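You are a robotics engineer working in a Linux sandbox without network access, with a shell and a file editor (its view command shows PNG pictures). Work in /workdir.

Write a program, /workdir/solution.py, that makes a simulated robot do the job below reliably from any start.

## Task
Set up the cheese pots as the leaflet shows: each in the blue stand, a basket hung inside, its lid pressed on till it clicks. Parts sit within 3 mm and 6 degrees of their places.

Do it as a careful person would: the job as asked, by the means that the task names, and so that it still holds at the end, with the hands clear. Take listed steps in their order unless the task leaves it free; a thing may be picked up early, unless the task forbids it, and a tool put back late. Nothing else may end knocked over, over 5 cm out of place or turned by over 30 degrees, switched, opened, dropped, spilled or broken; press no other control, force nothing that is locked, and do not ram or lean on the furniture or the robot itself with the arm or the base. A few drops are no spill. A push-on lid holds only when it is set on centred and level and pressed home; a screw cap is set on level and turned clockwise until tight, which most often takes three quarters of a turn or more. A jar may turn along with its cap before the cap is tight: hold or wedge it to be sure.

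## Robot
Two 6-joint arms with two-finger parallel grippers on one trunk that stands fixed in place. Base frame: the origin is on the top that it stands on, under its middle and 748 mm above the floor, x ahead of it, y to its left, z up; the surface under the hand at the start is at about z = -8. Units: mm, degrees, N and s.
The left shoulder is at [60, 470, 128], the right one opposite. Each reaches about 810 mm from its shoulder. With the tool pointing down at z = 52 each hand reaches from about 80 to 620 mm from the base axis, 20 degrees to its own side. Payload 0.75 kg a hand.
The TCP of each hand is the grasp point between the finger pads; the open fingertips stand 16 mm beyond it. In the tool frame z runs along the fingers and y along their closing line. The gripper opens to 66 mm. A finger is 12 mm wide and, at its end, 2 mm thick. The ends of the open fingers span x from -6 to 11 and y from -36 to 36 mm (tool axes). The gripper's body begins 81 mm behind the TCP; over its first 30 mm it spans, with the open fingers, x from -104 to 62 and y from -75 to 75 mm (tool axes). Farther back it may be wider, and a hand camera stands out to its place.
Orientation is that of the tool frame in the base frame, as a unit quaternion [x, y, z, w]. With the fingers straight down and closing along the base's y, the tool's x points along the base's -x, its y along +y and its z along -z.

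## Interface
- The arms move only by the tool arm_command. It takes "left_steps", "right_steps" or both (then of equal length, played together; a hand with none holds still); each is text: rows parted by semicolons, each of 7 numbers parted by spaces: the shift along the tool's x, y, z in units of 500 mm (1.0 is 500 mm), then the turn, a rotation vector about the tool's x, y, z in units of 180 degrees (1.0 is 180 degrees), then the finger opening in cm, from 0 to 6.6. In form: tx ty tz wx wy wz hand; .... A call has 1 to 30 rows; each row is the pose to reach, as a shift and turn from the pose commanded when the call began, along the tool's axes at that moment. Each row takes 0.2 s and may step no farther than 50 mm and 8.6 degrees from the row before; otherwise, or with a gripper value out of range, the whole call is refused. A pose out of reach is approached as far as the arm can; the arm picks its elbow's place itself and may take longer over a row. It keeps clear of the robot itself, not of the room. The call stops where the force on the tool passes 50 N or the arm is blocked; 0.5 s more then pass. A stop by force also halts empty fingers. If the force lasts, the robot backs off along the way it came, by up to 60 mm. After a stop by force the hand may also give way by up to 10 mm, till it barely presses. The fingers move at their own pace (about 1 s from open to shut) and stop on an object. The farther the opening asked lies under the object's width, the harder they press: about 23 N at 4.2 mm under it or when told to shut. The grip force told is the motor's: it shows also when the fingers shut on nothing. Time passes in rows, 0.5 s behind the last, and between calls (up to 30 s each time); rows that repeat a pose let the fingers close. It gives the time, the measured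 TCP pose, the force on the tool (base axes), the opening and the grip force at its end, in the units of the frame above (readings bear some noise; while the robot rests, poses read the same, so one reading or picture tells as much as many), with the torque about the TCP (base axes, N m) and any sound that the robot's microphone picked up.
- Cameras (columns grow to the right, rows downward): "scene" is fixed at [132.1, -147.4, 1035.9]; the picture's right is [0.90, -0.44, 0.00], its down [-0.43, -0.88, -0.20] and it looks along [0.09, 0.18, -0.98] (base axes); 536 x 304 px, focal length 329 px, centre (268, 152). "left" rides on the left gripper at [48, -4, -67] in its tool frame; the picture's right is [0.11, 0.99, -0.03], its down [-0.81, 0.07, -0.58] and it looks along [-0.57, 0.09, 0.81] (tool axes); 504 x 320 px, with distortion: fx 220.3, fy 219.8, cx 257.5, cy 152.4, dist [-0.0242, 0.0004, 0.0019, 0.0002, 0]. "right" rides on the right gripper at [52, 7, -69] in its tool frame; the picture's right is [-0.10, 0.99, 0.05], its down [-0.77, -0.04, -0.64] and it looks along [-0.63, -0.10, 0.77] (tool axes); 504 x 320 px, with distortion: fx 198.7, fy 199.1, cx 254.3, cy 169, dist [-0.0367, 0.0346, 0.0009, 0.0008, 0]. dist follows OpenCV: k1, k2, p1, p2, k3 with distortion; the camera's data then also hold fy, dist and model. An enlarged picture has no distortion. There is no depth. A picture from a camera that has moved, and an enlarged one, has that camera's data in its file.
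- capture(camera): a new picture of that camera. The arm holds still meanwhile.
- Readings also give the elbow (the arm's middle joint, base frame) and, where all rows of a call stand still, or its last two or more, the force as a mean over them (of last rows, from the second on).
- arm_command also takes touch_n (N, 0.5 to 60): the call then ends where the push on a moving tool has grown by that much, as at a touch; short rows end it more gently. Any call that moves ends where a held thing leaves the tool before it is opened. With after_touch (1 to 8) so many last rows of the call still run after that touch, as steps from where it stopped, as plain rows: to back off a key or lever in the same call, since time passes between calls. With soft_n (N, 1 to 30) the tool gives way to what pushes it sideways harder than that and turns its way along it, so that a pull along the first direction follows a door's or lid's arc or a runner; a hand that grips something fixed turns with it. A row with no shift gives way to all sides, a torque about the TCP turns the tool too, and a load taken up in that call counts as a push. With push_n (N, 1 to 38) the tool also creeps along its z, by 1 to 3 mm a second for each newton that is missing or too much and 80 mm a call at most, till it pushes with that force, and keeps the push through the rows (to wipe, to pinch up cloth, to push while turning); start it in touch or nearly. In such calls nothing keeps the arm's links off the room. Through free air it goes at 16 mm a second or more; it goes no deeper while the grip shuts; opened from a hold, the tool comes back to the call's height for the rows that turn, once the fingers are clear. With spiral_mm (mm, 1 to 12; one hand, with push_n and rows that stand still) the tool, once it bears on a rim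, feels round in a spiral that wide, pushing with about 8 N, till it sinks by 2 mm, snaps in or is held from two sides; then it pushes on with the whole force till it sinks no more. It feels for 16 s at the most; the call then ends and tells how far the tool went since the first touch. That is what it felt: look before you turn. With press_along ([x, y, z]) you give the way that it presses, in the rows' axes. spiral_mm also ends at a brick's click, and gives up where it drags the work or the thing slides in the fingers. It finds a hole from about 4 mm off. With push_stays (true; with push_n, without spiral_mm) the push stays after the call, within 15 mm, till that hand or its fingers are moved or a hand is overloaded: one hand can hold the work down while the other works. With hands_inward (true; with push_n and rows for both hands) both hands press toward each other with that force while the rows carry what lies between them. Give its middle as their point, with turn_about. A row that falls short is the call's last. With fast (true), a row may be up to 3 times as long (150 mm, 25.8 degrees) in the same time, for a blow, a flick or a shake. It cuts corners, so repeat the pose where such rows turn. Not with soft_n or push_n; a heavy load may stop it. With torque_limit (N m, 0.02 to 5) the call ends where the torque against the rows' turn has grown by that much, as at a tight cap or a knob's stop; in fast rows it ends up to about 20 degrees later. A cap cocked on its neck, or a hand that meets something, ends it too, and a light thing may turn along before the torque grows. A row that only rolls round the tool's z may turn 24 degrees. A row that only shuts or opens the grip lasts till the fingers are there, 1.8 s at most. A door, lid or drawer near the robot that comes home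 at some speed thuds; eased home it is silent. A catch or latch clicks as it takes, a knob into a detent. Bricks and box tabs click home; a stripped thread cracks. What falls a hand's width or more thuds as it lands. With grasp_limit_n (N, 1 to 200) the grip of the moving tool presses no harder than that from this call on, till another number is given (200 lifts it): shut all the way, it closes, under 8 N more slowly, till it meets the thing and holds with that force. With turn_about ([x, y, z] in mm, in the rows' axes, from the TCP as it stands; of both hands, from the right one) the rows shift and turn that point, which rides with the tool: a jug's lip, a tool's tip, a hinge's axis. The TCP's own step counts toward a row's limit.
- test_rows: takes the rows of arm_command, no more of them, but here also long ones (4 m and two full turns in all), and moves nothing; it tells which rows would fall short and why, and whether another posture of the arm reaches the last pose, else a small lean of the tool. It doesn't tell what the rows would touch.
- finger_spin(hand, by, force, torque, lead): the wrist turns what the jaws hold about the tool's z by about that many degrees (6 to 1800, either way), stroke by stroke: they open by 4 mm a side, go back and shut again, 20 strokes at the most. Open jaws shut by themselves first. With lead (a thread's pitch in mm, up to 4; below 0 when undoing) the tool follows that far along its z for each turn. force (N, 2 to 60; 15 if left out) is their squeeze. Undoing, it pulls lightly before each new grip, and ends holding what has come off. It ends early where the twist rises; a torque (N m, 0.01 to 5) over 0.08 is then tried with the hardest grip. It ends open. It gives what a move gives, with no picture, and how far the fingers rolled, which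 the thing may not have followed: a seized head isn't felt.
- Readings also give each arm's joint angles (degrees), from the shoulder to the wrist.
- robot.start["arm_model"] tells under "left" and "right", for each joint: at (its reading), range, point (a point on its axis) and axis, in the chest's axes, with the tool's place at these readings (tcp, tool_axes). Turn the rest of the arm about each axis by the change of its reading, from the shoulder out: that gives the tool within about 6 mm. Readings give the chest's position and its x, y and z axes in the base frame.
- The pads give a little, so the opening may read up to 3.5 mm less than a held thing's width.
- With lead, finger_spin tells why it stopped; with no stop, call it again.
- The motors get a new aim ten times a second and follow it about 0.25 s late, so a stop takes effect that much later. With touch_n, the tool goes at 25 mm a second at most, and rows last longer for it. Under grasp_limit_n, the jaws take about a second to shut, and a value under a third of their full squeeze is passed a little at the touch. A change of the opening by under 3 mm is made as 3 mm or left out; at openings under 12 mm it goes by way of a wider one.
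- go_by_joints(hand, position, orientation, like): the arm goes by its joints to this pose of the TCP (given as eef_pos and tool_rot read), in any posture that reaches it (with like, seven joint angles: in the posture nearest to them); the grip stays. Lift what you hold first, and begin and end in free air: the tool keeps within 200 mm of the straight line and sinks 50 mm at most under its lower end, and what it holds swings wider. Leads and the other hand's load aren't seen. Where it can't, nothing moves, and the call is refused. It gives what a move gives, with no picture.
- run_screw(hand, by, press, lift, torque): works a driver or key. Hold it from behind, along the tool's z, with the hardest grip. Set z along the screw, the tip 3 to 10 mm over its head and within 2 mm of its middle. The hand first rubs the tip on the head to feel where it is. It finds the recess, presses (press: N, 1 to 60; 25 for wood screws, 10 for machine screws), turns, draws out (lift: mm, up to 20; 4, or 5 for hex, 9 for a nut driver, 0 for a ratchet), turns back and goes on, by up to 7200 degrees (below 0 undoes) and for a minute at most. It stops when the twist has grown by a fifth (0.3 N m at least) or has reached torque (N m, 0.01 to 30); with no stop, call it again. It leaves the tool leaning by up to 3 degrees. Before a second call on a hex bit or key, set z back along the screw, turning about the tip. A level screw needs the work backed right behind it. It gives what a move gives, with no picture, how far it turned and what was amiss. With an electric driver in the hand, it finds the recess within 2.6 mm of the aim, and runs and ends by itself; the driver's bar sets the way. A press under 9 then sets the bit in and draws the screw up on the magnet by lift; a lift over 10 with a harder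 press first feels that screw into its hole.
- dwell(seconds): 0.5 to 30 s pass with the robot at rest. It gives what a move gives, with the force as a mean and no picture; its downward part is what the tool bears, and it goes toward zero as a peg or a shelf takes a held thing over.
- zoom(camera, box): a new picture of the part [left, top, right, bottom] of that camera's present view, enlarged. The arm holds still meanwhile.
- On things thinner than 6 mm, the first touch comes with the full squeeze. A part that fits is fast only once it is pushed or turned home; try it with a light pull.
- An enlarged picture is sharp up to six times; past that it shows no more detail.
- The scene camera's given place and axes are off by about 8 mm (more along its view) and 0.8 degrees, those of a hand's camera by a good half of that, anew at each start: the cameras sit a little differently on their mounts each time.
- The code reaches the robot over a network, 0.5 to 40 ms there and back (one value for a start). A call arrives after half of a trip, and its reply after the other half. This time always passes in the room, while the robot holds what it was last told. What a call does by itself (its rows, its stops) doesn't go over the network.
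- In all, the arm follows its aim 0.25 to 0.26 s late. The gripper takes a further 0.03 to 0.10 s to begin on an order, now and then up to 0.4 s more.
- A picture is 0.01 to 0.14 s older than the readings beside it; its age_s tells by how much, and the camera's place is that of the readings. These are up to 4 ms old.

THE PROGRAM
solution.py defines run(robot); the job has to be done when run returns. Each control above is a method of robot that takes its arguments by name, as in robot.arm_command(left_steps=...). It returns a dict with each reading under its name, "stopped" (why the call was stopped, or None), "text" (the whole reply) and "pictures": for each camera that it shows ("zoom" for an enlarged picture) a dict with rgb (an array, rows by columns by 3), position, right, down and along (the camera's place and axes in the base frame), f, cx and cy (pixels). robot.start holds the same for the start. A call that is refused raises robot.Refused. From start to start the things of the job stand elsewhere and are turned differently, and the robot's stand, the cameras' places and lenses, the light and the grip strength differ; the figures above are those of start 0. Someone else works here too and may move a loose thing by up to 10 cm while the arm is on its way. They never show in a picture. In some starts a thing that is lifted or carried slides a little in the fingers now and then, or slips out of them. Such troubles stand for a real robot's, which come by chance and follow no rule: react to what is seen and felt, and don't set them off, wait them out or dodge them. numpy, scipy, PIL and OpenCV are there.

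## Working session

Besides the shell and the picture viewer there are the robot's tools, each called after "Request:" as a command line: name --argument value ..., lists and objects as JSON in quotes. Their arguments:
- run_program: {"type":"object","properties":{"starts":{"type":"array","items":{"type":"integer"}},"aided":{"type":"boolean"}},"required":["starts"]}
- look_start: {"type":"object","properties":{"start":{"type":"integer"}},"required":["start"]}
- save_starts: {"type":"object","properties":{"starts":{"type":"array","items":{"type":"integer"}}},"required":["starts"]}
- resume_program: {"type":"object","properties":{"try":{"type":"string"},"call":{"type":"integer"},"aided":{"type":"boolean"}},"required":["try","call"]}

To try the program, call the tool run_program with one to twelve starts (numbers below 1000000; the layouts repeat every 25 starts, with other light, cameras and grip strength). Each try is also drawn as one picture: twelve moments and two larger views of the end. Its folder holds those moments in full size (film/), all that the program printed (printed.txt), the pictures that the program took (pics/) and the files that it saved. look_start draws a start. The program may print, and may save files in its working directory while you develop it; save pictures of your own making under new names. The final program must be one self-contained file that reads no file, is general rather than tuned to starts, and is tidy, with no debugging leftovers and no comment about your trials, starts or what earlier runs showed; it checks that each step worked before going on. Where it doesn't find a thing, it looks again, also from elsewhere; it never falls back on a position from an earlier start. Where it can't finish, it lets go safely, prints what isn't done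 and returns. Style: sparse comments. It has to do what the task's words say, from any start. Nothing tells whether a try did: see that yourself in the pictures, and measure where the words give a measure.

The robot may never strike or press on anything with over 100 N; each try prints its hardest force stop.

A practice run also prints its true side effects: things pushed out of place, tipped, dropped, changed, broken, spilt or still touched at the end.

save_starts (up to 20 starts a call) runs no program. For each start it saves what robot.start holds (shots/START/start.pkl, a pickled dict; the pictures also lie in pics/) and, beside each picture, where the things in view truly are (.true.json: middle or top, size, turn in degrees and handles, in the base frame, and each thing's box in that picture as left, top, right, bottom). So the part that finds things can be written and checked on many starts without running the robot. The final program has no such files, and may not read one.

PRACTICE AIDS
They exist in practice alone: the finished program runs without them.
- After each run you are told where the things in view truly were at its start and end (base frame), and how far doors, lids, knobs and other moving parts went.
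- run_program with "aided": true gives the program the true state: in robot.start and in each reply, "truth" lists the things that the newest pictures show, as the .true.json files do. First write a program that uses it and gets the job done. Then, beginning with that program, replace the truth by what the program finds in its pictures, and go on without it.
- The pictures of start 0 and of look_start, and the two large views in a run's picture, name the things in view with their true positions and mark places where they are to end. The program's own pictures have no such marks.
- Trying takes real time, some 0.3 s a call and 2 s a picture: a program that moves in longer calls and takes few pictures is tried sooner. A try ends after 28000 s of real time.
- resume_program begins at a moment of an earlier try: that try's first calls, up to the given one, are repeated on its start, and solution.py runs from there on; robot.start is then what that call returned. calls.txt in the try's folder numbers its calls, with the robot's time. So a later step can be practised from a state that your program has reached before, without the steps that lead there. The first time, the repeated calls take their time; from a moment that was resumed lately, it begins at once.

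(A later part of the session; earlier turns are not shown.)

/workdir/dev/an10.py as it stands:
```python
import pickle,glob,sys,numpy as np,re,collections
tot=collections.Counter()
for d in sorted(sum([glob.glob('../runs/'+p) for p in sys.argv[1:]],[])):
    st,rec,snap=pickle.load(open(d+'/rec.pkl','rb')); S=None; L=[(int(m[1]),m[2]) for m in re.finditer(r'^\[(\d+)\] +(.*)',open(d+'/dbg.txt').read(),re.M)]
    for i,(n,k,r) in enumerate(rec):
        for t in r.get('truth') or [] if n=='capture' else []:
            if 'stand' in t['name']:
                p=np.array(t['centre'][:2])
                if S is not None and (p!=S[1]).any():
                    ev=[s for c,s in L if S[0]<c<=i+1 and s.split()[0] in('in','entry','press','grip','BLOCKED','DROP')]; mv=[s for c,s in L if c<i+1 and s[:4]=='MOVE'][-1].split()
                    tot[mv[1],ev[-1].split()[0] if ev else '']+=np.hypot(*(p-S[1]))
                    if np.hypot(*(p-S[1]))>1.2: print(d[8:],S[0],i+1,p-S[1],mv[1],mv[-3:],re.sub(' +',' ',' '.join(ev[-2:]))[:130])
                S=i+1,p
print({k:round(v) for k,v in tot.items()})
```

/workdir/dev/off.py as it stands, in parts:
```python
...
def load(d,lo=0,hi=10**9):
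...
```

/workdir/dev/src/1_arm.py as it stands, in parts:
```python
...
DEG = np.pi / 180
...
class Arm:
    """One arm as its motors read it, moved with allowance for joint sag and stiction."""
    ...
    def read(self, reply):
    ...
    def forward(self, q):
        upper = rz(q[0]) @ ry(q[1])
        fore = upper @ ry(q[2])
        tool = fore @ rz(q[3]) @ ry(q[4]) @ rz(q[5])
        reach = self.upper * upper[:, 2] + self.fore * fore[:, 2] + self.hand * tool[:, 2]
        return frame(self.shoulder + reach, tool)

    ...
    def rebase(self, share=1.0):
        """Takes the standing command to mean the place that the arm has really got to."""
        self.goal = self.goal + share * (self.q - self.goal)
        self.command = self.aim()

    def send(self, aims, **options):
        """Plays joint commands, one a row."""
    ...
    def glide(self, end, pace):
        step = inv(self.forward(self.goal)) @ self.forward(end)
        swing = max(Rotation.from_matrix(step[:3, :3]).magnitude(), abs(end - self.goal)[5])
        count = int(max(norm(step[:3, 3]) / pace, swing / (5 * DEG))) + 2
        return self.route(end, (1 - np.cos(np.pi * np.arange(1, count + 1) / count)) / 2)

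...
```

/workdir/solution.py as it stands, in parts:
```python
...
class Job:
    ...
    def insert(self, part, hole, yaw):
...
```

Request:
run_program --starts '[115,114,111,110]' --aided true

```text
start 115: the program ran to its end; ended at 713 s after 376 calls; force stops 0; side effects: none; picture: runs/030_start115/film.png
truly, at the start (base frame, mm): blue stoneware stand middle [330.0, -29.0, 8.0], turned -104.0 degrees; brown cheese pot middle [467.0, 104.0, 25.0], turned 105.0 degrees; white draining basket middle [444.0, 227.0, 19.0], turned 76.0 degrees; brown cheese pot middle [274.0, -223.0, 25.0], turned 22.0 degrees; white draining basket middle [105.0, -113.0, 19.0], turned 22.0 degrees; brown cheese pot middle [304.0, 180.0, 25.0], turned -61.0 degrees; white draining basket middle [354.0, -254.0, 19.0], turned -161.0 degrees; brown cheese pot middle [233.0, 122.0, 25.0], turned -148.0 degrees; white draining basket middle [395.0, -439.0, 19.0], turned 67.0 degrees; green lid middle [264.0, 371.0, 5.0], turned -34.0 degrees; green lid middle [381.0, 385.0, 5.0], turned 91.0 degrees; green lid middle [501.0, -37.0, 5.0], turned 42.0 degrees; green lid middle [142.0, -332.0, 5.0], turned -77.0 degrees; cheese pot leaflet middle [664.0, -32.0, 118.0], turned -91.0 degrees
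truly, at the end (base frame, mm): blue stoneware stand middle [330.0, -29.0, 8.0], turned -104.0 degrees; brown cheese pot middle [297.0, 23.0, 35.0], turned 77.0 degrees; brown cheese pot middle [362.0, -82.0, 35.0], turned 26.0 degrees; brown cheese pot middle [278.0, -62.0, 35.0], turned -79.0 degrees; brown cheese pot middle [383.0, 3.0, 35.0], turned -137.0 degrees; green lid middle [278.0, -62.0, 69.0], turned -76.0 degrees; green lid middle [297.0, 23.0, 69.0], turned 40.0 degrees; green lid middle [383.0, 3.0, 69.0], turned 54.0 degrees; green lid middle [362.0, -82.0, 69.0], turned -84.0 degrees; white whey tray middle [593.0, 431.0, 5.0], turned -74.0 degrees; draining rack middle [625.0, -488.0, 5.0], turned -98.0 degrees
Setback: stopped in row 21 (left hand): the arm was blocked; the commanded pose is now the measured one
Setback: stopped in row 8 (left hand): the held thing left the tool; the commanded pose is now the measured one
Done: all pots are set up.

start 114: the program ran to its end; ended at 671 s after 359 calls; force stops 0; side effects: none; picture: runs/030_start114/film.png
truly, at the start (base frame, mm): blue stoneware stand middle [278.0, -154.0, 13.0], turned -18.0 degrees; brown cheese pot middle [368.0, 198.0, 28.0], turned 160.0 degrees; white draining basket middle [251.0, 259.0, 23.0], turned -19.0 degrees; brown cheese pot middle [299.0, -473.0, 28.0], turned 5.0 degrees; white draining basket middle [475.0, -68.0, 23.0], turned -128.0 degrees; brown cheese pot middle [267.0, -325.0, 28.0], turned -78.0 degrees; white draining basket middle [163.0, -347.0, 23.0], turned 140.0 degrees; brown cheese pot middle [126.0, 230.0, 28.0], turned 65.0 degrees; white draining basket middle [238.0, 114.0, 23.0], turned 62.0 degrees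; green lid middle [398.0, 116.0, 10.0], turned 54.0 degrees; green lid middle [358.0, 38.0, 10.0], turned 81.0 degrees; green lid middle [488.0, -203.0, 10.0], turned 177.0 degrees; green lid middle [442.0, -379.0, 10.0], turned -83.0 degrees; white whey tray middle [597.0, 408.0, 10.0], turned -88.0 degrees; draining rack middle [576.0, -532.0, 10.0], turned -134.0 degrees
truly, at the end (base frame, mm): blue stoneware stand middle [281.0, -145.0, 13.0], turned -19.0 degrees; brown cheese pot middle [332.0, -120.0, 38.0], turned 134.0 degrees; brown cheese pot middle [306.0, -198.0, 38.0], turned 56.0 degrees; brown cheese pot middle [229.0, -172.0, 38.0], turned -51.0 degrees; brown cheese pot middle [255.0, -94.0, 38.0], turned 73.0 degrees; green lid middle [255.0, -94.0, 69.0], turned 29.0 degrees; green lid middle [229.0, -172.0, 69.0], turned 81.0 degrees; green lid middle [332.0, -120.0, 69.0], turned -162.0 degrees; green lid middle [306.0, -198.0, 69.0], turned -50.0 degrees; draining rack middle [576.0, -532.0, 10.0], turned -134.0 degrees; white whey tray middle [597.0, 408.0, 10.0], turned -88.0 degrees
Done: all pots are set up.

start 111: the program ran to its end; ended at 682 s after 363 calls; force stops 0; side effects: none; picture: runs/030_start111/film.png
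truly, at the start (base frame, mm): blue stoneware stand middle [275.0, -74.0, 4.0], turned -92.0 degrees; brown cheese pot middle [333.0, -314.0, 20.0], turned 119.0 degrees; white draining basket middle [234.0, -226.0, 15.0], turned -88.0 degrees; brown cheese pot middle [47.0, 131.0, 20.0], turned 15.0 degrees; white draining basket middle [167.0, 204.0, 15.0], turned 97.0 degrees; brown cheese pot middle [432.0, 172.0, 20.0], turned 2.0 degrees; white draining basket middle [252.0, 146.0, 15.0], turned 16.0 degrees; white draining basket middle [351.0, -224.0, 15.0], turned 50.0 degrees; green lid middle [423.0, -5.0, 1.0], turned -147.0 degrees; green lid middle [362.0, 323.0, 1.0], turned 29.0 degrees; green lid middle [118.0, -249.0, 1.0], turned -27.0 degrees; green lid middle [412.0, -119.0, 1.0], turned 97.0 degrees; cheese pot leaflet middle [603.0, -67.0, 127.0], turned -90.0 degrees; white whey tray middle [583.0, 413.0, 2.0], turned -90.0 degrees
truly, at the end (base frame, mm): blue stoneware stand middle [276.0, -69.0, 4.0], turned -93.0 degrees; brown cheese pot middle [315.0, -113.0, 30.0], turned 142.0 degrees; white draining basket middle [316.0, -113.0, 45.0], turned -88.0 degrees; brown cheese pot middle [319.0, -30.0, 30.0], turned -7.0 degrees; brown cheese pot middle [236.0, -26.0, 30.0], turned -30.0 degrees; white draining basket middle [319.0, -31.0, 45.0], turned 24.0 degrees; brown cheese pot middle [233.0, -108.0, 30.0], turned -62.0 degrees; green lid middle [233.0, -108.0, 61.0], turned 170.0 degrees; green lid middle [236.0, -26.0, 61.0], turned -15.0 degrees; green lid middle [319.0, -30.0, 61.0], turned -40.0 degrees; green lid middle [315.0, -113.0, 61.0], turned 107.0 degrees; draining rack middle [561.0, -533.0, 2.0], turned -83.0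 degrees; white whey tray middle [583.0, 413.0, 2.0], turned -90.0 degrees
Setback: the pot is not where it was
Done: all pots are set up.

start 110: the program ran to its end; ended at 812 s after 401 calls; force stops 0; side effects: none; picture: runs/030_start110/film.png
truly, at the start (base frame, mm): blue stoneware stand middle [288.0, -155.0, 13.0], turned -92.0 degrees; brown cheese pot middle [349.0, 37.0, 31.0], turned -34.0 degrees; white draining basket middle [418.0, -336.0, 24.0], turned -130.0 degrees; brown cheese pot middle [209.0, -436.0, 31.0], turned -147.0 degrees; white draining basket middle [354.0, 173.0, 24.0], turned 167.0 degrees; brown cheese pot middle [257.0, 76.0, 31.0], turned -113.0 degrees; white draining basket middle [455.0, -212.0, 24.0], turned 151.0 degrees; brown cheese pot middle [463.0, -79.0, 31.0], turned 148.0 degrees; white draining basket middle [497.0, -364.0, 24.0], turned -85.0 degrees; green lid middle [441.0, 79.0, 10.0], turned -89.0 degrees; green lid middle [517.0, 144.0, 10.0], turned -97.0 degrees; green lid middle [360.0, -451.0, 10.0], turned -171.0 degrees; green lid middle [344.0, -346.0, 10.0], turned 66.0 degrees; cheese pot leaflet middle [634.0, -117.0, 134.0], turned -91.0 degrees; draining rack middle [606.0, -597.0, 9.0], turned -91.0 degrees
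truly, at the end (base frame, mm): blue stoneware stand middle [288.0, -155.0, 13.0], turned -92.0 degrees; brown cheese pot middle [240.0, -200.0, 41.0], turned -38.0 degrees; brown cheese pot middle [243.0, -107.0, 41.0], turned -101.0 degrees; brown cheese pot middle [336.0, -111.0, 41.0], turned -132.0 degrees; brown cheese pot middle [332.0, -203.0, 41.0], turned 150.0 degrees; green lid middle [336.0, -111.0, 77.0], turned -107.0 degrees; green lid middle [243.0, -107.0, 77.0], turned -134.0 degrees; green lid middle [332.0, -203.0, 77.0], turned -131.0 degrees; green lid middle [240.0, -200.0, 77.0], turned 97.0 degrees; white whey tray middle [590.0, 354.0, 8.0], turned -88.0 degrees; draining rack middle [606.0, -597.0, 9.0], turned -91.0 degrees
Done: all pots are set up.
```

```bash
cd /workdir/dev && python3 - <<'E'
import pickle,numpy as np
np.set_printoptions(precision=1,suppress=True,linewidth=200)
st,rec,snap=pickle.load(open('../runs/030_start115/rec.pkl','rb'))
for i,(n,k,r) in enumerate(rec[:9]):
    print(i+1,n,{a:(b if not isinstance(b,str) else b[:40]) for a,b in k.items()},r['clock'],np.array(r['left_eef_pos']),np.array(r['left_joint angles']),r['left_ft_force'],r['stopped'])
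    if n=='go_by_joints' or r['stopped']: print(r['text'][:700])
E
grep -n -B6 -A14 "left the tool" ../runs/030_start115/dbg.txt | cut -c1-200 | head -50; python3 an10.py '030*'; grep -E "MOVE|SHUNT|INSPECT|SETDOWN" ../runs/030_start110/dbg.txt | cut -c1-140
```

```text
100-[115] align 0 [-1.41  0.26 -1.06] read [-0.88  1.12 -1.05]
101-[116] down [-0.54  0.39 -0.64] [ 1.5 -0.3  1.8]
102-[117] grip 56.90 56.62
103-[119]   look l 0.976 3.0 [-0.1  0.1  0.3  0.2 -0.1  0.2] s100/1 p^96/8 l78/3
104-[119] held [ 0.49  0.21  0.34  0.03 -0.39  0.  ] 0.97 56.90
105-[119] path gap 26.03 4
106:[120] REPLY {'stopped': 'stopped in row 8 (left hand): the held thing left the tool; the commanded pose is now the measured one', 'stopped in row 8 (left hand)': 'the held thing left the tool; the
107:[120] SETBACK stopped in row 8 (left hand): the held thing left the tool; the commanded pose is now the measured one
108-[124] path gap 149.15 1
109-[126]   look l 0.977 3.0 [ 0.3  0.1  0.9  0.1 -0.1 -0.1] s93/5 p_88/7 p_62/0 l91/10 b83/10 p83/10
110-[126] blobs pot [477. 105.  28.]
111-[126] locate pot 1 -31.10 [473.92 109.07  27.9 ] [-0.   -0.01  1.  ]
112-[126] INSPECT pot [472.93 109.76  30.27]
113-[126] path gap 163.40 1
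114-[128]   look l 0.977 3.0 [ 0.5  0.4  0.8  0.1 -0.3  0.1] s85/3 p_84/1 l98/10 b94/8 p85/10
115-[128] path gap 101.29 1
116-[130]   look l 0.977 3.0 [ 0.2  0.   0.3  0.  -0.1 -0.1] s97/5 p_89/3 p_93/7 l93/10 p_78/3 b84/2 p94/6
117-[130] path gap 100.72 1
118-[132]   look l 0.977 3.0 [ 0.3 -0.1  0.6 -0.  -0.1  0.1] s98/1 l100/1 b89/6 p90/6
119-[132] locate pot 3 -88.30 [472.68 110.09  30.  ] [-0.01 -0.    1.  ]
120-[132] FOUND pot [472.86 110.18  30.28] [0. 0. 1.] true ([472.0, 111.0, 25.0], 0)
121-[132] MOVE pot 0.00 [472.86 110.18   0.  ] 3 left 0.00 0.00
030_start111 56 62 [1. 1.] pot ['right', '0.00', '0.00'] entry [ 0.54 -0.03 -12.32] [-1.1 -0.8 0.2] in [ 1.19 -0.19 0.51] [-1. -0.7 8. ]
030_start111 243 253 [0. 3.] lid ['left', '15.00', '20.00'] press 21 [-4.15 -0.06 1.32] [ 7.88 -0.64 21.8 ] press 28 [-4.88 -0.16 0.51] [ 9.69 -0.88 31.9 ]
030_start114 83 89 [1. 1.] pot ['right', '0.00', '0.00'] entry [ 0.25 -0.81 -12.29] [0.2 1.5 0.7] in [ 1.84 -0.8 0.81] [-2.2 -0.3 7.6]
030_start114 107 113 [-1. -2.] pot ['left', '27.00', '0.00'] entry [ 0.46 0.86 -3.82] [0.3 0.1 1.3] in [1.25 0.84 4.31] [ 0.6 -0.6 0.8]
030_start114 174 180 [2. 2.] basket ['right', '15.00', '0.00'] entry [ 0.15 -0.09 -12.43] [-0.6 -0.1 1. ] in [ 4.29 -1.54 3.26] [-1.6 -0.5 11. ]
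030_start114 195 201 [1. 1.] basket ['right', '8.00', '0.00'] entry [ -0.03 -0.53 -13.34] [-0.7 1.2 2.1] in [ 3.1 -0.96 1.61] [-0.7 -0.3 13.7]
030_start114 236 242 [1. 1.] lid ['right', '15.00', '0.00'] entry [ 1.7 0.02 -9.58] [0.1 0.7 4.2] in [ 3.55 -0.7 3.71] [-2. -0.1 9.9]
030_start114 346 356 [-1.  6.] lid ['left', '15.00', '0.00'] press 21 [-6.2 0.23 -0.18] [ 4.72 -1.34 24.6 ] press 28 [-8.52 0.11 -0.78] [ 4.79 -1.45 35.4 ]
{('pot', 'in'): 6, ('basket', 'in'): 6, ('lid', 'press'): 9, ('lid', 'in'): 1}
[56] INSPECT pot [411.38 567.88  21.56]
[64] INSPECT pot [402.62 569.81  33.7 ]
[73] INSPECT pot [ 515.27 -459.38   36.74]
[87] INSPECT pot [ 587.18 -458.19   36.71]
[95] INSPECT pot [ 522.47 -462.4    31.28]
[105] INSPECT pot [ 217.35 -430.35   31.93]
[111] MOVE pot 2.22 [350.88  41.94   0.  ] 0 right 15.00 0.00
[129] MOVE pot 0.60 [466.34 -72.06   0.  ] 1 right 8.00 0.00
[147] MOVE pot 0.60 [259.49  79.22   0.  ] 2 right 8.00 0.00
[165] MOVE pot 0.00 [ 217.87 -430.99    0.  ] 3 right 0.00 0.00
[186] MOVE basket 0.00 [ 425.73 -328.25    0.  ] 0 right 0.00 0.00
[204] MOVE basket 0.12 [ 504.07 -355.48    0.  ] 1 right 0.00 0.00
[224] MOVE basket 0.00 [ 460.75 -204.45    0.  ] 2 right 0.00 0.00
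[242] MOVE basket 2.22 [355.6  178.87   0.  ] 3 left 15.00 0.00
[266] MOVE lid 11.94 [442.69  86.13   0.  ] 2 left 27.00 0.00
[301] MOVE lid 0.82 [ 351.48 -339.66    0.  ] 0 right 0.00 0.00
[331] MOVE lid 0.82 [ 369.48 -442.96    0.  ] 1 right 0.00 0.00
[365] MOVE lid 3.44 [517.28 151.59   0.  ] 3 left 15.00 0.00Traceback (most recent call last):
  File "<stdin>", line 5, in <module>
KeyError: 'clock'
```

```bash
cd /workdir/dev && python3 - <<'E'
import pickle,numpy as np
np.set_printoptions(precision=1,suppress=True,linewidth=200)
st,rec,snap=pickle.load(open('../runs/030_start115/rec.pkl','rb'))
for i,(n,k,r) in enumerate(rec[:9]):
    print(i+1,n,{a:(b if not isinstance(b,str) else b[:40]) for a,b in k.items()},r.get('clock'),r.get('left_eef_pos'),r.get('left_joint angles'),r.get('left_ft_force'),r['stopped'])
    if n=='go_by_joints' or r['stopped']: print('    ',r['text'][:500].replace('\n',' | '))
E
sed -n 1,70p ../runs/030_start110/dbg.txt | cut -c1-190
```

```text
1 capture {'camera': 'left'} None None None None None
2 capture {'camera': 'right'} None None None None None
3 go_by_joints {'hand': 'left', 'position': [314.6950029730769, 78.86431708994718, 251.25341666093493], 'orientation': [0.004550516146430381, 0.9999150338184379, 0.010175166622845927, -0.00675898889410742], 'like': [56.91976446456583, 25.178684644584212, 0.0, 49.99989648617844, 0.006453194256247804, 106.22123074941065, 56.4]} 1.6 [341.3, 37.6, 224.8] [56.9, 53.5, 0.0, 2.9, 0.0, 126.7, 56.4] [5.5, -7.8, 4.4] None
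     clock: 1.6 | left_eef_pos: [341.3, 37.6, 224.8] | left_tool_rot: [0.005, 1.0, 0.023, -0.015] | left_ft_force: [5.5, -7.8, 4.4] | left_moment: [-0.07, 0.0, 0.01] | left_grip_width: 65.9 | left_grip_force: 0.0 | left_joint angles: [56.9, 53.5, 0.0, 2.9, 0.0, 126.7, 56.4] | left_elbow: [210.8, 237.9, 257.8] | right_eef_pos: [330.4, -255.2, 277.8] | right_tool_rot: [-0.002, 1.0, -0.005, -0.008] | right_ft_force: [-0.4, -0.3, -0.3] | right_moment: [0.03, -0.04, 0.02] | right_grip_width: 65.9 | right_grip_force: 0.1 | right_joint 
4 arm_command {'left_steps': '-0.009073 -0.012965 0.015519 0.004940 -0'} 6.9 [535.0, 289.8, 260.2] [20.7, 49.9, 0.0, 2.3, 0.3, 126.9, 21.3] [-1.6, 0.8, -1.2] stopped in row 21 (left hand): the arm was blocked; the commanded pose is now the measured one
     clock: 6.9 | left_eef_pos: [535.0, 289.8, 260.2] | left_tool_rot: [-0.004, 1.0, -0.005, 0.008] | left_ft_force: [-1.6, 0.8, -1.2] | left_moment: [-0.04, 0.05, 0.01] | left_grip_width: 65.9 | left_grip_force: 0.1 | left_joint angles: [20.7, 49.9, 0.0, 2.3, 0.3, 126.9, 21.3] | left_elbow: [310.1, 375.1, 276.0] | right_eef_pos: [330.4, -255.2, 277.8] | right_tool_rot: [-0.002, 1.0, -0.005, -0.008] | right_ft_force: [-0.3, -1.0, -1.0] | right_moment: [0.04, -0.03, 0.02] | right_grip_width: 65.9 | right_grip_force: 0.1 | right_jo
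5 go_by_joints {'hand': 'left', 'position': [477.89538414573644, 311.208448098093, 307.6172573316368], 'orientation': [-0.004407199452523305, 0.9999536315954114, -0.005119003186760157, 0.0068634582032669625], 'like': [20.674464431272725, 22.87308124805077, 0.0, 42.285969362835225, 0.2920045620788968, 113.89652243771936, 21.3]} 8.4 [482.5, 309.4, 293.7] [20.7, 24.5, 0.0, 42.5, 0.3, 113.8, 21.3] [8.7, -3.6, 4.2] None
     clock: 8.4 | left_eef_pos: [482.5, 309.4, 293.7] | left_tool_rot: [-0.005, 1.0, 0.001, -0.008] | left_ft_force: [8.7, -3.6, 4.2] | left_moment: [0.03, 0.05, 0.04] | left_grip_width: 65.9 | left_grip_force: 0.0 | left_joint angles: [20.7, 24.5, 0.0, 42.5, 0.3, 113.8, 21.3] | left_elbow: [227.0, 406.8, 376.1] | right_eef_pos: [330.4, -255.2, 277.8] | right_tool_rot: [-0.002, 1.0, -0.005, -0.008] | right_ft_force: [-0.6, -0.5, -0.4] | right_moment: [0.04, -0.01, 0.0] | right_grip_width: 65.9 | right_grip_force: 0.0 | right_join
6 arm_command {'left_steps': '-0.019511 -0.007418 0.012175 0.000834 -0'} 12.5 [277.1, 470.4, 223.7] [0.0, -27.3, 0.0, 117.0, 0.0, 89.8, -0.2] [2.6, 0.2, 0.8] None
7 arm_command {'right_steps': '0.000000 -0.000000 0.000000 0.000000 0.0'} 15.7 [277.1, 470.4, 223.7] [0.0, -27.3, 0.0, 117.0, 0.0, 89.8, -0.2] [2.4, -1.0, 2.1] None
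8 arm_command {'left_steps': '-0.012381 -0.005272 -0.009915 0.000019 0'} 17.4 [297.2, 449.9, 262.0] [4.9, -13.1, 0.0, 99.0, -0.1, 108.9, -0.4] [-2.8, 0.4, -2.4] None
9 capture {'camera': 'left'} None None None None None
[32] path gap 104.70 1
[34] path gap 103.04 1
[36] path gap 103.15 1
[37] path gap 180.38 1
[39] path gap 146.48 1
[41]   look r 1.017 -4.4 [ 0.   0.1  0.5 -0.1 -0.1 -0.2] s97/9 p86/10 p88/10 p89/10 l98/10 l97/8 l86/10 l87/10
[41]   look r 1.013 -5.2 [-0.  -0.1  0.1 -0.  -0.1  0. ] s99/9 p94/10 p94/10 p77/6 l98/10 l100/1 l95/7 l96/8 b92/10 b82/10
[41]   look l 1.017 -3.1 [-0.1  0.  -0.  -0.   0.1  0. ] s96/9 p84/10 p100/2 p100/2 l94/10 l92/9 l97/8 l63/3 b88/10 b88/10 b84/10
[41]   look l 1.021 -0.6 [-0.7 -0.4  0.  -0.   0.1  0. ] s95/8 p96/9 p94/10 p92/10 l93/7 l100/10 b87/10 b82/10
[41]   look l 1.023 -0.0 [-0.3 -0.3 -0.9 -0.1 -0.2 -0. ] s97/8 p84/9 p100/2 p90/2 l93/10 l95/7 l100/5 b86/10 b88/10 b91/8
[41]   look r 1.023 -0.5 [-0.1  0.3 -0.   0.1 -0.1  0. ] s97/8 p87/10 p83/10 p97/3 l92/4 l93/7 l91/8 b86/10 b91/4 b84/9
[41]   look r 1.023 -1.2 [ 0.3 -0.3  0.2  0.1  0.   0.1] s97/7 p78/3 p81/10 p80/5 l93/10 l89/10 b85/9 b88/9 b84/10
[41]   look r 1.022 -1.2 [-0.3  0.  -0.2  0.1 -0.1 -0.1] s98/6
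[41]   look r 1.022 -1.4 [ 0.1 -0.5 -0.3  0.  -0.   0.1] s98/6 p90/10 p91/5 p94/10 l97/7 l96/9 b87/10 b74/10
[41]   look r 1.021 -1.5 [ 0.1 -0.1 -0.1  0.1 -0.2 -0. ] s97/4 p94/8 p91/7 p100/1 l89/6 l100/1
[41]   look r 1.022 -1.6 [-0.1  0.5  1.3  0.1  0.4 -0. ] s94/4 l97/7 l96/10 b88/10 b84/10
[41]   look r 1.023 -1.8 [ 0.6  0.   0.8  0.1  0.2 -0. ] s96/4 p50/0 p87/4 l88/7 l100/5 l97/7 l100/2 b85/10 b84/10 b65/4
[41]   look l 1.023 -1.6 [-0.3  0.3  0.  -0.1  0.1 -0.1] s94/4 p87/8 p96/5 p94/10 l98/10 l93/5 b76/10
[41]   look l 1.025 -1.4 [-0.1 -0.7 -0.2  0.  -0.1  0. ] s97/4 p100/3 p89/7 p95/10 l98/10 l94/10 b88/10
[41]   look l 1.025 -1.0 [ 0.4 -0.2 -0.5 -0.1  0.   0. ] s94/3 p90/10 p97/3 p88/10 l93/10 l98/10 b89/10
[41]   look l 1.025 -0.9 [ 0.1 -0.3 -0.3  0.2 -0.   0.1] b79/5
[41]   look l 1.026 -1.0 [-0.1  0.6  0.4  0.   0.1 -0.2] p100/1 p93/3 l96/10 b91/10
[41]   look l 1.027 -1.0 [ 0.1 -0.3  0.4  0.3 -0.3  0.1] p100/1 p100/1 l96/10 l100/2 b84/10
[41] path gap 150.63 1
[42] path gap 153.32 1
[44]   look l 1.027 -0.9 [ 0.1  0.1 -0.1 -0.2 -0.1 -0. ] s98/7 p92/9 p97/10 p94/10 l100/10 l100/5 b90/6 b90/10
[44] blobs pot [429. 546.  12.]
[44] locate pot 1 17.54 [424.73 559.47  19.66] [0. 0. 1.]
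[44] path gap 126.22 1
[46]   look l 1.027 -1.0 [ 0.2  0.1  0.5 -0.2  0.2 -0. ] p97/3 p93/5 l95/3 b69/5
[46] blobs pot
[46] path gap 55.58 1
[48]   look l 1.027 -1.0 [-0.3 -0.2  0.1 -0.1  0.2 -0.1] s97/8 p78/3 p86/7 l91/10 l100/10 l90/8 b89/10 b89/2 b76/1 b87/10
[48] blobs pot
[48] path gap 80.79 1
[50]   look l 1.027 -1.0 [0.2 0.  0.  0.  0.1 0.1] s97/5 p90/10 p93/10 p87/10 l86/10 l96/9 l92/7 l96/10 b87/10 b89/10 b84/10 b86/9
[50] blobs pot
[50] path gap 150.28 1
[52]   look l 1.028 -1.0 [ 0.3 -0.3 -0.3  0.1 -0.   0. ] s96/2 p79/10 p78/5 l94/10 l100/10 b91/10
[52] blobs pot
[52] path gap 163.07 1
[54]   look l 1.028 -1.0 [ 0.  -0.4  0.   0.2 -0.2  0.1] p88/2 l100/6 b83/10
[54] blobs pot [471. 558.  12.]
[54] locate pot 1 19.10 [480.16 557.71  23.22] [ 0.98 -0.07  0.16]
[54] path gap 164.02 1
[56]   look l 1.028 -1.0 [ 0.  -0.1  0.   0.1 -0.1  0. ] 
[56] blobs pot [411. 564.  12.]
[56] locate pot 1 -6.29 [411.38 567.88  21.56] [ 0.02 -0.99 -0.16]
[56] INSPECT pot [411.38 567.88  21.56]
[56] path gap 164.03 1
[58]   look l 1.028 -1.0 [ 0.  -0.1  0.   0.  -0.   0. ] 
[58] path gap 153.92 1
[60]   look l 1.028 -1.0 [ 0. -0.  0.  0. -0.  0.] 
[60] path gap 154.23 1
[62]   look l 1.028 -1.0 [ 0. -0.  0.  0. -0.  0.] 
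[62] locate pot 3 73.10 [408.64 564.24  23.74] [-0.89  0.   -0.45]
[62] path gap 151.49 1
[64]   look l 1.028 -1.0 [ 0. -0.  0.  0. -0.  0.] 
[64] blobs pot [399. 567.  28.]
[64] locate pot 1 6.64 [402.62 569.81  33.7 ] [0.02 1.   0.04]
[64] INSPECT pot [402.62 569.81  33.7 ]
[64] path gap 151.49 1
[66]   look l 1.028 -1.0 [ 0. -0.  0.  0. -0.  0.] 
[66] path gap 153.92 1
[68]   look l 1.028 -1.0 [ 0. -0.  0.  0. -0.  0.] 
[68] path gap 154.23 1
[70]   look l 1.028 -1.0 [ 0. -0.  0.  0. -0.  0.] 
[70] locate pot 3 82.00 [394.9  564.44  37.99] [0.01 1.   0.05]
[70] path gap 150.63 1
[71] path gap 153.33 1
```

```bash
cd /workdir/dev && cat > x_flex.py <<'E'

class Camera:
    def __init__(s,*a): pass
def dbg(*a): pass
def run(robot):
    np.set_printoptions(precision=1,suppress=True,linewidth=200)
    a=Arm(robot,'left')
    def go(q):
        pose=a.forward(q)
        try:
            r=robot.go_by_joints(hand='left',position=pose[:3,3].tolist(),orientation=Rotation.from_matrix(pose[:3,:3]).as_quat().tolist(),like=np.insert((q-a.CRANK)*a.signs/DEG,2,0).tolist())
        except robot.Refused as e:
            print('refused',e); return
        a.read(r); a.way=np.zeros(6); a.rebase()
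        print('  want',(q/DEG)[[1,2,4]],'got',(a.q/DEG)[[1,2,4]],r['clock'],r['stopped'])
    q0=a.q.copy()
    for d in (40,40,40):
        if a.q[2]<5*DEG: go(a.q+np.array([0,-.675*d,d,0,-.325*d,0])*DEG)
    for e in (-1,-3,-6,-9):
      for d in (15,25,60):
        print('case',e,d)
        bad=q0.copy(); bad[1]=(55-e/2)*DEG; bad[2]=e*DEG; bad[4]=110*DEG
        for k in range(3):
            go(bad)
            if a.q[2]<0: break
        for k in range(3):
            if a.q[2]<5*DEG: go(a.q+np.array([0,-.675*d,d,0,-.325*d,0])*DEG)
    raise SystemExit
E
cat src/1_arm.py x_flex.py > ../solution.py
```

```text
(no output)
```

Request:
run_program --starts '[115]' --aided true

```text
start 115: the program ran to its end; ended at 56 s after 52 calls; force stops 0; side effects: none; picture: runs/031_start115/film.png
truly, at the start (base frame, mm): blue stoneware stand middle [330.0, -29.0, 8.0], turned -104.0 degrees; brown cheese pot middle [467.0, 104.0, 25.0], turned 105.0 degrees; white draining basket middle [444.0, 227.0, 19.0], turned 76.0 degrees; brown cheese pot middle [274.0, -223.0, 25.0], turned 22.0 degrees; white draining basket middle [105.0, -113.0, 19.0], turned 22.0 degrees; brown cheese pot middle [304.0, 180.0, 25.0], turned -61.0 degrees; white draining basket middle [354.0, -254.0, 19.0], turned -161.0 degrees; brown cheese pot middle [233.0, 122.0, 25.0], turned -148.0 degrees; white draining basket middle [395.0, -439.0, 19.0], turned 67.0 degrees; green lid middle [264.0, 371.0, 5.0], turned -34.0 degrees; green lid middle [381.0, 385.0, 5.0], turned 91.0 degrees; green lid middle [501.0, -37.0, 5.0], turned 42.0 degrees; green lid middle [142.0, -332.0, 5.0], turned -77.0 degrees; cheese pot leaflet middle [664.0, -32.0, 118.0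], turned -91.0 degrees
truly, at the end (base frame, mm): blue stoneware stand middle [330.0, -29.0, 8.0], turned -104.0 degrees; brown cheese pot middle [467.0, 104.0, 25.0], turned 105.0 degrees; white draining basket middle [444.0, 227.0, 19.0], turned 76.0 degrees; brown cheese pot middle [274.0, -223.0, 25.0], turned 22.0 degrees; white draining basket middle [105.0, -113.0, 19.0], turned 22.0 degrees; brown cheese pot middle [304.0, 180.0, 25.0], turned -61.0 degrees; white draining basket middle [354.0, -254.0, 19.0], turned -161.0 degrees; brown cheese pot middle [233.0, 122.0, 25.0], turned -148.0 degrees; white draining basket middle [395.0, -439.0, 19.0], turned 67.0 degrees; green lid middle [264.0, 371.0, 5.0], turned -34.0 degrees; green lid middle [381.0, 385.0, 5.0], turned 91.0 degrees; green lid middle [501.0, -37.0, 5.0], turned 42.0 degrees; green lid middle [142.0, -332.0, 5.0], turned -77.0 degrees; cheese pot leaflet middle [664.0, -32.0, 118.0], turned -91.0 degrees
  110. ] got [ 57.1  -3.3 111.6] 12.6 None
  want [16.6 56.7 92.1] got [ 56.3  -8.6 124.4] 14.3 None
  want [ 15.8  51.4 104.9] got [ 53.   -8.7 126.8] 15.3 None
  want [ 12.5  51.3 107.3] got [ 53.   -8.7 126.8] 16.1 None
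case -3 15
  want [ 56.5  -3.  110. ] got [ 57.9  -2.2 110. ] 17.8 None
  want [ 47.7  12.8 105.1] got [ 59.6  -8.4 116.9] 18.7 None
  want [ 49.5   6.6 112. ] got [ 55.2  -1.2 116.4] 19.8 None
  want [ 45.1  13.8 111.5] got [ 57.5  -8.5 123.7] 20.9 None
case -3 25
  want [ 56.5  -3.  110. ] got [ 57.9  -3.8 110.9] 21.8 None
  want [ 41.1  21.2 102.8] got [ 58.7  -8.5 119.7] 23.1 None
  want [ 41.9  16.5 111.6] got [ 57.1  -8.5 125.4] 24.0 None
  want [ 40.3  16.5 117.3] got [ 56.4  -8.5 126.8] 24.8 None
case -3 60
  want [ 56.5  -3.  110. ] got [ 58.1  -2.6 110.3] 25.8 None
  want [17.6 57.4 90.8] got [ 57.4  -8.5 123.8] 27.6 None
  want [ 16.9  51.5 104.3] got [ 54.5  -8.6 126.8] 28.6 None
  want [ 14.   51.4 107.3] got [ 54.5  -8.6 126.8] 29.4 None
case -6 15
  want [ 58.  -6. 110.] got [ 59.   -6.2 110.5] 31.0 None
  want [ 48.9   8.8 105.6] got [ 58.6  -6.4 113.5] 32.0 None
  want [ 48.5   8.6 108.6] got [ 57.4  -7.4 117.1] 33.1 None
  want [ 47.3   7.6 112.2] got [ 55.7  -5.2 119. ] 34.2 None
case -6 25
  want [ 58.  -6. 110.] got [ 58.2  -4.4 110.1] 35.2 None
  want [ 41.4  20.6 102. ] got [ 58.9  -8.5 118.5] 36.5 None
  want [ 42.   16.5 110.4] got [ 57.3  -8.5 124.1] 37.4 None
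  want [ 40.5  16.5 116. ] got [ 56.5  -8.5 126.8] 38.2 None
case -6 60
  want [ 58.  -6. 110.] got [ 57.8  -3.5 109.2] 39.2 None
  want [17.3 56.5 89.7] got [ 56.7  -8.5 122. ] 41.1 None
  want [ 16.2  51.5 102.5] got [ 53.3  -8.6 126.8] 42.1 None
  want [ 12.8  51.4 107.3] got [ 53.3  -8.6 126.8] 43.0 None
case -9 15
  want [ 59.5  -9.  110. ] got [ 59.8  -7.8 109.9] 44.5 None
  want [ 49.7   7.2 105. ] got [ 58.7  -8.  112.9] 45.6 None
  want [ 48.6   7.  108. ] got [ 57.3  -7.7 115.7] 46.6 None
  want [ 47.2   7.3 110.9] got [ 55.4  -7.2 118.5] 47.6 None
case -9 25
  want [ 59.5  -9.  110. ] got [ 58.   -3.9 108.5] 48.6 None
  want [ 41.1  21.1 100.4] got [ 58.9  -8.5 117.2] 50.0 None
  want [ 42.   16.5 109.1] got [ 57.3  -8.5 123. ] 50.9 None
  want [ 40.4  16.5 114.9] got [ 56.1  -8.5 126.8] 51.7 None
case -9 60
  want [ 59.5  -9.  110. ] got [ 59.9  -8.  110.2] 52.7 None
  want [19.4 52.  90.7] got [ 56.2  -8.5 120.9] 54.7 None
  want [ 15.7  51.5 101.4] got [ 51.4  -8.7 126.8] 55.6 None
  want [ 10.9  51.3 107.3] got [ 51.4  -8.7 126.8] 56.5 None
```

```bash
cd /workdir && cp dev/final_a.py solution.py; d=$(ls -d runs/*_start115 | tail -1); echo $d; cat $d/printed.txt | head -90
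```

```text
runs/031_start115
  want [ 36.4  38.8 106.2] got [ 64.4  -8.3 126.7] 1.6 None
  want [ 37.4  31.7 113.7] got [ 64.2  -8.3 126.7] 2.5 None
  want [ 37.2  31.7 113.7] got [ 64.2  -8.3 126.7] 3.2 None
case -1 15
  want [ 55.5  -1.  110. ] got [ 59.6  -4.9 112.2] 4.5 None
  want [ 49.4  10.1 107.3] got [ 59.9  -8.4 117.3] 5.5 None
  want [ 49.8   6.6 112.4] got [ 56.7  -5.4 119. ] 6.5 None
  want [ 46.6   9.6 114.1] got [ 56.7  -8.5 123.8] 7.6 None
case -1 25
  want [ 55.5  -1.  110. ] got [ 57.   -1.7 110.7] 8.6 None
  want [ 40.1  23.3 102.6] got [ 58.5  -8.5 120.8] 9.8 None
  want [ 41.6  16.5 112.7] got [ 56.9  -8.5 126.5] 10.7 None
  want [ 40.1  16.5 118.4] got [ 56.8  -8.5 126.8] 11.5 None
case -1 60
  want [ 55.5  -1.  110. ] got [ 57.1  -3.3 111.6] 12.6 None
  want [16.6 56.7 92.1] got [ 56.3  -8.6 124.4] 14.3 None
  want [ 15.8  51.4 104.9] got [ 53.   -8.7 126.8] 15.3 None
  want [ 12.5  51.3 107.3] got [ 53.   -8.7 126.8] 16.1 None
case -3 15
  want [ 56.5  -3.  110. ] got [ 57.9  -2.2 110. ] 17.8 None
  want [ 47.7  12.8 105.1] got [ 59.6  -8.4 116.9] 18.7 None
  want [ 49.5   6.6 112. ] got [ 55.2  -1.2 116.4] 19.8 None
  want [ 45.1  13.8 111.5] got [ 57.5  -8.5 123.7] 20.9 None
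case -3 25
  want [ 56.5  -3.  110. ] got [ 57.9  -3.8 110.9] 21.8 None
  want [ 41.1  21.2 102.8] got [ 58.7  -8.5 119.7] 23.1 None
  want [ 41.9  16.5 111.6] got [ 57.1  -8.5 125.4] 24.0 None
  want [ 40.3  16.5 117.3] got [ 56.4  -8.5 126.8] 24.8 None
case -3 60
  want [ 56.5  -3.  110. ] got [ 58.1  -2.6 110.3] 25.8 None
  want [17.6 57.4 90.8] got [ 57.4  -8.5 123.8] 27.6 None
  want [ 16.9  51.5 104.3] got [ 54.5  -8.6 126.8] 28.6 None
  want [ 14.   51.4 107.3] got [ 54.5  -8.6 126.8] 29.4 None
case -6 15
  want [ 58.  -6. 110.] got [ 59.   -6.2 110.5] 31.0 None
  want [ 48.9   8.8 105.6] got [ 58.6  -6.4 113.5] 32.0 None
  want [ 48.5   8.6 108.6] got [ 57.4  -7.4 117.1] 33.1 None
  want [ 47.3   7.6 112.2] got [ 55.7  -5.2 119. ] 34.2 None
case -6 25
  want [ 58.  -6. 110.] got [ 58.2  -4.4 110.1] 35.2 None
  want [ 41.4  20.6 102. ] got [ 58.9  -8.5 118.5] 36.5 None
  want [ 42.   16.5 110.4] got [ 57.3  -8.5 124.1] 37.4 None
  want [ 40.5  16.5 116. ] got [ 56.5  -8.5 126.8] 38.2 None
case -6 60
  want [ 58.  -6. 110.] got [ 57.8  -3.5 109.2] 39.2 None
  want [17.3 56.5 89.7] got [ 56.7  -8.5 122. ] 41.1 None
  want [ 16.2  51.5 102.5] got [ 53.3  -8.6 126.8] 42.1 None
  want [ 12.8  51.4 107.3] got [ 53.3  -8.6 126.8] 43.0 None
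case -9 15
  want [ 59.5  -9.  110. ] got [ 59.8  -7.8 109.9] 44.5 None
  want [ 49.7   7.2 105. ] got [ 58.7  -8.  112.9] 45.6 None
  want [ 48.6   7.  108. ] got [ 57.3  -7.7 115.7] 46.6 None
  want [ 47.2   7.3 110.9] got [ 55.4  -7.2 118.5] 47.6 None
case -9 25
  want [ 59.5  -9.  110. ] got [ 58.   -3.9 108.5] 48.6 None
  want [ 41.1  21.1 100.4] got [ 58.9  -8.5 117.2] 50.0 None
  want [ 42.   16.5 109.1] got [ 57.3  -8.5 123. ] 50.9 None
  want [ 40.4  16.5 114.9] got [ 56.1  -8.5 126.8] 51.7 None
case -9 60
  want [ 59.5  -9.  110. ] got [ 59.9  -8.  110.2] 52.7 None
  want [19.4 52.  90.7] got [ 56.2  -8.5 120.9] 54.7 None
  want [ 15.7  51.5 101.4] got [ 51.4  -8.7 126.8] 55.6 None
  want [ 10.9  51.3 107.3] got [ 51.4  -8.7 126.8] 56.5 None
```

```bash
cd /workdir/dev && python3 - <<'E'
t=open('x_flex.py').read()
i=t.index('    q0=a.q.copy()')
t=t[:i]+'''    q0=a.q.copy(); print(a.upper,a.fore,a.hand)
    def at(s,e,p): return np.array([a.q[0],s*DEG,e*DEG,0,p*DEG,a.q[5]])
    def flex(A,B):
        for k in range(2):
            if a.q[2]<5*DEG: go(at(*A)); go(at(*B))
        print('  ->',a.q[2]>5*DEG, a.pose[:3,3])
    flex((22,-3,78),(44,22,110))
    for A,B in (((22,-3,78),(44,22,110)),((25,0,85),(45,22,112)),((20,0,80),(44,28,110)),((30,0,95),(48,20,114))):
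      for stuck in (0,1):
        print('case',A,B,stuck)
        go(at(44,22,110)); go(at(18,-7,75)); go(at(55,-5,112))
        if stuck:
            try: a.send(a.glide(at(20,70,95),28))
            except Setback as e: print(e)
            print('  stuck',a.q/DEG)
        flex(A,B)
    raise SystemExit
'''
open('x_flex.py','w').write(t)
E
cat src/1_arm.py x_flex.py > ../solution.py
```

```text
(no output)
```

Request:
run_program --starts '[115]' --aided true

```text
start 115: the program ran to its end; ended at 46 s after 31 calls; force stops 0; side effects: none; picture: runs/032_start115/film.png
truly, at the start (base frame, mm): blue stoneware stand middle [330.0, -29.0, 8.0], turned -104.0 degrees; brown cheese pot middle [467.0, 104.0, 25.0], turned 105.0 degrees; white draining basket middle [444.0, 227.0, 19.0], turned 76.0 degrees; brown cheese pot middle [274.0, -223.0, 25.0], turned 22.0 degrees; white draining basket middle [105.0, -113.0, 19.0], turned 22.0 degrees; brown cheese pot middle [304.0, 180.0, 25.0], turned -61.0 degrees; white draining basket middle [354.0, -254.0, 19.0], turned -161.0 degrees; brown cheese pot middle [233.0, 122.0, 25.0], turned -148.0 degrees; white draining basket middle [395.0, -439.0, 19.0], turned 67.0 degrees; green lid middle [264.0, 371.0, 5.0], turned -34.0 degrees; green lid middle [381.0, 385.0, 5.0], turned 91.0 degrees; green lid middle [501.0, -37.0, 5.0], turned 42.0 degrees; green lid middle [142.0, -332.0, 5.0], turned -77.0 degrees; cheese pot leaflet middle [664.0, -32.0, 118.0], turned -91.0 degrees
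truly, at the end (base frame, mm): blue stoneware stand middle [330.0, -29.0, 8.0], turned -104.0 degrees; brown cheese pot middle [467.0, 104.0, 25.0], turned 105.0 degrees; white draining basket middle [444.0, 227.0, 19.0], turned 76.0 degrees; brown cheese pot middle [274.0, -223.0, 25.0], turned 22.0 degrees; white draining basket middle [105.0, -113.0, 19.0], turned 22.0 degrees; brown cheese pot middle [304.0, 180.0, 25.0], turned -61.0 degrees; white draining basket middle [354.0, -254.0, 19.0], turned -161.0 degrees; brown cheese pot middle [233.0, 122.0, 25.0], turned -148.0 degrees; white draining basket middle [395.0, -439.0, 19.0], turned 67.0 degrees; green lid middle [264.0, 371.0, 5.0], turned -34.0 degrees; green lid middle [381.0, 385.0, 5.0], turned 91.0 degrees; green lid middle [501.0, -37.0, 5.0], turned 42.0 degrees; green lid middle [142.0, -332.0, 5.0], turned -77.0 degrees; cheese pot leaflet middle [664.0, -32.0, 118.0], turned -91.0 degrees
305.8795187651504 300.02056596173543 199.75830395755767
  want [22. -3. 78.] got [23.1 -3.2 78.6] 1.6 None
  want [ 44.  22. 110.] got [ 44.6  21.8 109.9] 3.1 None
  -> True [334.5  49.1 266.5]
case (22, -3, 78) (44, 22, 110) 0
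  want [ 44.  22. 110.] got [ 44.6  22.  110. ] 3.8 None
  want [18. -7. 75.] got [11.7  7.4 68.7] 5.4 None
  want [ 55.  -5. 112.] got [ 50.7   5.7 107. ] 6.9 None
  -> True [357.1  14.7 296. ]
case (22, -3, 78) (44, 22, 110) 1
  want [ 44.  22. 110.] got [ 46.1  21.8 110. ] 7.9 None
  want [18. -7. 75.] got [12.   6.9 68.7] 9.5 None
  want [ 55.  -5. 112.] got [ 50.2   7.1 105.9] 11.0 None
  stuck [-56.8  20.3  69.7   0.   95.3 -56.4]
  -> True [272.5 145.5 215.5]
case (25, 0, 85) (45, 22, 112) 0
  want [ 44.  22. 110.] got [ 44.5  23.1 110.1] 14.8 None
  want [18. -7. 75.] got [12.7  4.9 69.8] 16.4 None
  want [ 55.  -5. 112.] got [ 49.9   6.6 106.1] 17.9 None
  -> True [357.6  14.7 300.5]
case (25, 0, 85) (45, 22, 112) 1
  want [ 44.  22. 110.] got [ 45.9  22.1 109.7] 18.9 None
  want [18. -7. 75.] got [12.2  5.9 69.3] 20.5 None
  want [ 55.  -5. 112.] got [ 50.8   5.5 107.1] 22.0 None
  stuck [-56.8  20.5  70.    0.2  94.7 -56.4]
  -> True [274.1 144.8 212.8]
case (20, 0, 80) (44, 28, 110) 0
  want [ 44.  22. 110.] got [ 44.5  23.  110.1] 25.8 None
  want [18. -7. 75.] got [12.   6.5 68.7] 27.4 None
  want [ 55.  -5. 112.] got [ 50.9   5.3 107.1] 28.9 None
  -> True [358.6  15.1 296.6]
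case (20, 0, 80) (44, 28, 110) 1
  want [ 44.  22. 110.] got [ 46.4  21.3 110.4] 29.9 None
  want [18. -7. 75.] got [11.9  7.  68.9] 31.5 None
  want [ 55.  -5. 112.] got [ 49.9   6.6 106. ] 33.0 None
  stuck [-56.7  20.8  69.9  -0.3  95.4 -56.4]
  -> True [271.8 145.5 211.9]
case (30, 0, 95) (48, 20, 114) 0
  want [ 44.  22. 110.] got [ 44.7  22.6 110.3] 36.8 None
  want [18. -7. 75.] got [11.7  7.1 68.7] 38.4 None
  want [ 55.  -5. 112.] got [ 50.5   6.  106.8] 39.9 None
  -> True [360.3  16.9 296.7]
case (30, 0, 95) (48, 20, 114) 1
  want [ 44.  22. 110.] got [ 46.   21.7 110.1] 40.9 None
  want [18. -7. 75.] got [11.6  8.2 68.3] 42.5 None
  want [ 55.  -5. 112.] got [ 51.4   4.5 107.7] 44.0 None
  stuck [-56.4  20.5  69.9   0.1  94.6 -56.4]
  -> True [276.1 145.4 213.3]
```

```bash
cd /workdir && cp dev/final_a.py solution.py; d=$(ls -d runs/*_start115 | tail -1); echo $d; cat $d/printed.txt | head -90
```

```text
runs/032_start115
305.8795187651504 300.02056596173543 199.75830395755767
  want [22. -3. 78.] got [23.1 -3.2 78.6] 1.6 None
  want [ 44.  22. 110.] got [ 44.6  21.8 109.9] 3.1 None
  -> True [334.5  49.1 266.5]
case (22, -3, 78) (44, 22, 110) 0
  want [ 44.  22. 110.] got [ 44.6  22.  110. ] 3.8 None
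  want [18. -7. 75.] got [11.7  7.4 68.7] 5.4 None
  want [ 55.  -5. 112.] got [ 50.7   5.7 107. ] 6.9 None
  -> True [357.1  14.7 296. ]
case (22, -3, 78) (44, 22, 110) 1
  want [ 44.  22. 110.] got [ 46.1  21.8 110. ] 7.9 None
  want [18. -7. 75.] got [12.   6.9 68.7] 9.5 None
  want [ 55.  -5. 112.] got [ 50.2   7.1 105.9] 11.0 None
  stuck [-56.8  20.3  69.7   0.   95.3 -56.4]
  -> True [272.5 145.5 215.5]
case (25, 0, 85) (45, 22, 112) 0
  want [ 44.  22. 110.] got [ 44.5  23.1 110.1] 14.8 None
  want [18. -7. 75.] got [12.7  4.9 69.8] 16.4 None
  want [ 55.  -5. 112.] got [ 49.9   6.6 106.1] 17.9 None
  -> True [357.6  14.7 300.5]
case (25, 0, 85) (45, 22, 112) 1
  want [ 44.  22. 110.] got [ 45.9  22.1 109.7] 18.9 None
  want [18. -7. 75.] got [12.2  5.9 69.3] 20.5 None
  want [ 55.  -5. 112.] got [ 50.8   5.5 107.1] 22.0 None
  stuck [-56.8  20.5  70.    0.2  94.7 -56.4]
  -> True [274.1 144.8 212.8]
case (20, 0, 80) (44, 28, 110) 0
  want [ 44.  22. 110.] got [ 44.5  23.  110.1] 25.8 None
  want [18. -7. 75.] got [12.   6.5 68.7] 27.4 None
  want [ 55.  -5. 112.] got [ 50.9   5.3 107.1] 28.9 None
  -> True [358.6  15.1 296.6]
case (20, 0, 80) (44, 28, 110) 1
  want [ 44.  22. 110.] got [ 46.4  21.3 110.4] 29.9 None
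  want [18. -7. 75.] got [11.9  7.  68.9] 31.5 None
  want [ 55.  -5. 112.] got [ 49.9   6.6 106. ] 33.0 None
  stuck [-56.7  20.8  69.9  -0.3  95.4 -56.4]
  -> True [271.8 145.5 211.9]
case (30, 0, 95) (48, 20, 114) 0
  want [ 44.  22. 110.] got [ 44.7  22.6 110.3] 36.8 None
  want [18. -7. 75.] got [11.7  7.1 68.7] 38.4 None
  want [ 55.  -5. 112.] got [ 50.5   6.  106.8] 39.9 None
  -> True [360.3  16.9 296.7]
case (30, 0, 95) (48, 20, 114) 1
  want [ 44.  22. 110.] got [ 46.   21.7 110.1] 40.9 None
  want [18. -7. 75.] got [11.6  8.2 68.3] 42.5 None
  want [ 55.  -5. 112.] got [ 51.4   4.5 107.7] 44.0 None
  stuck [-56.4  20.5  69.9   0.1  94.6 -56.4]
  -> True [276.1 145.4 213.3]
```

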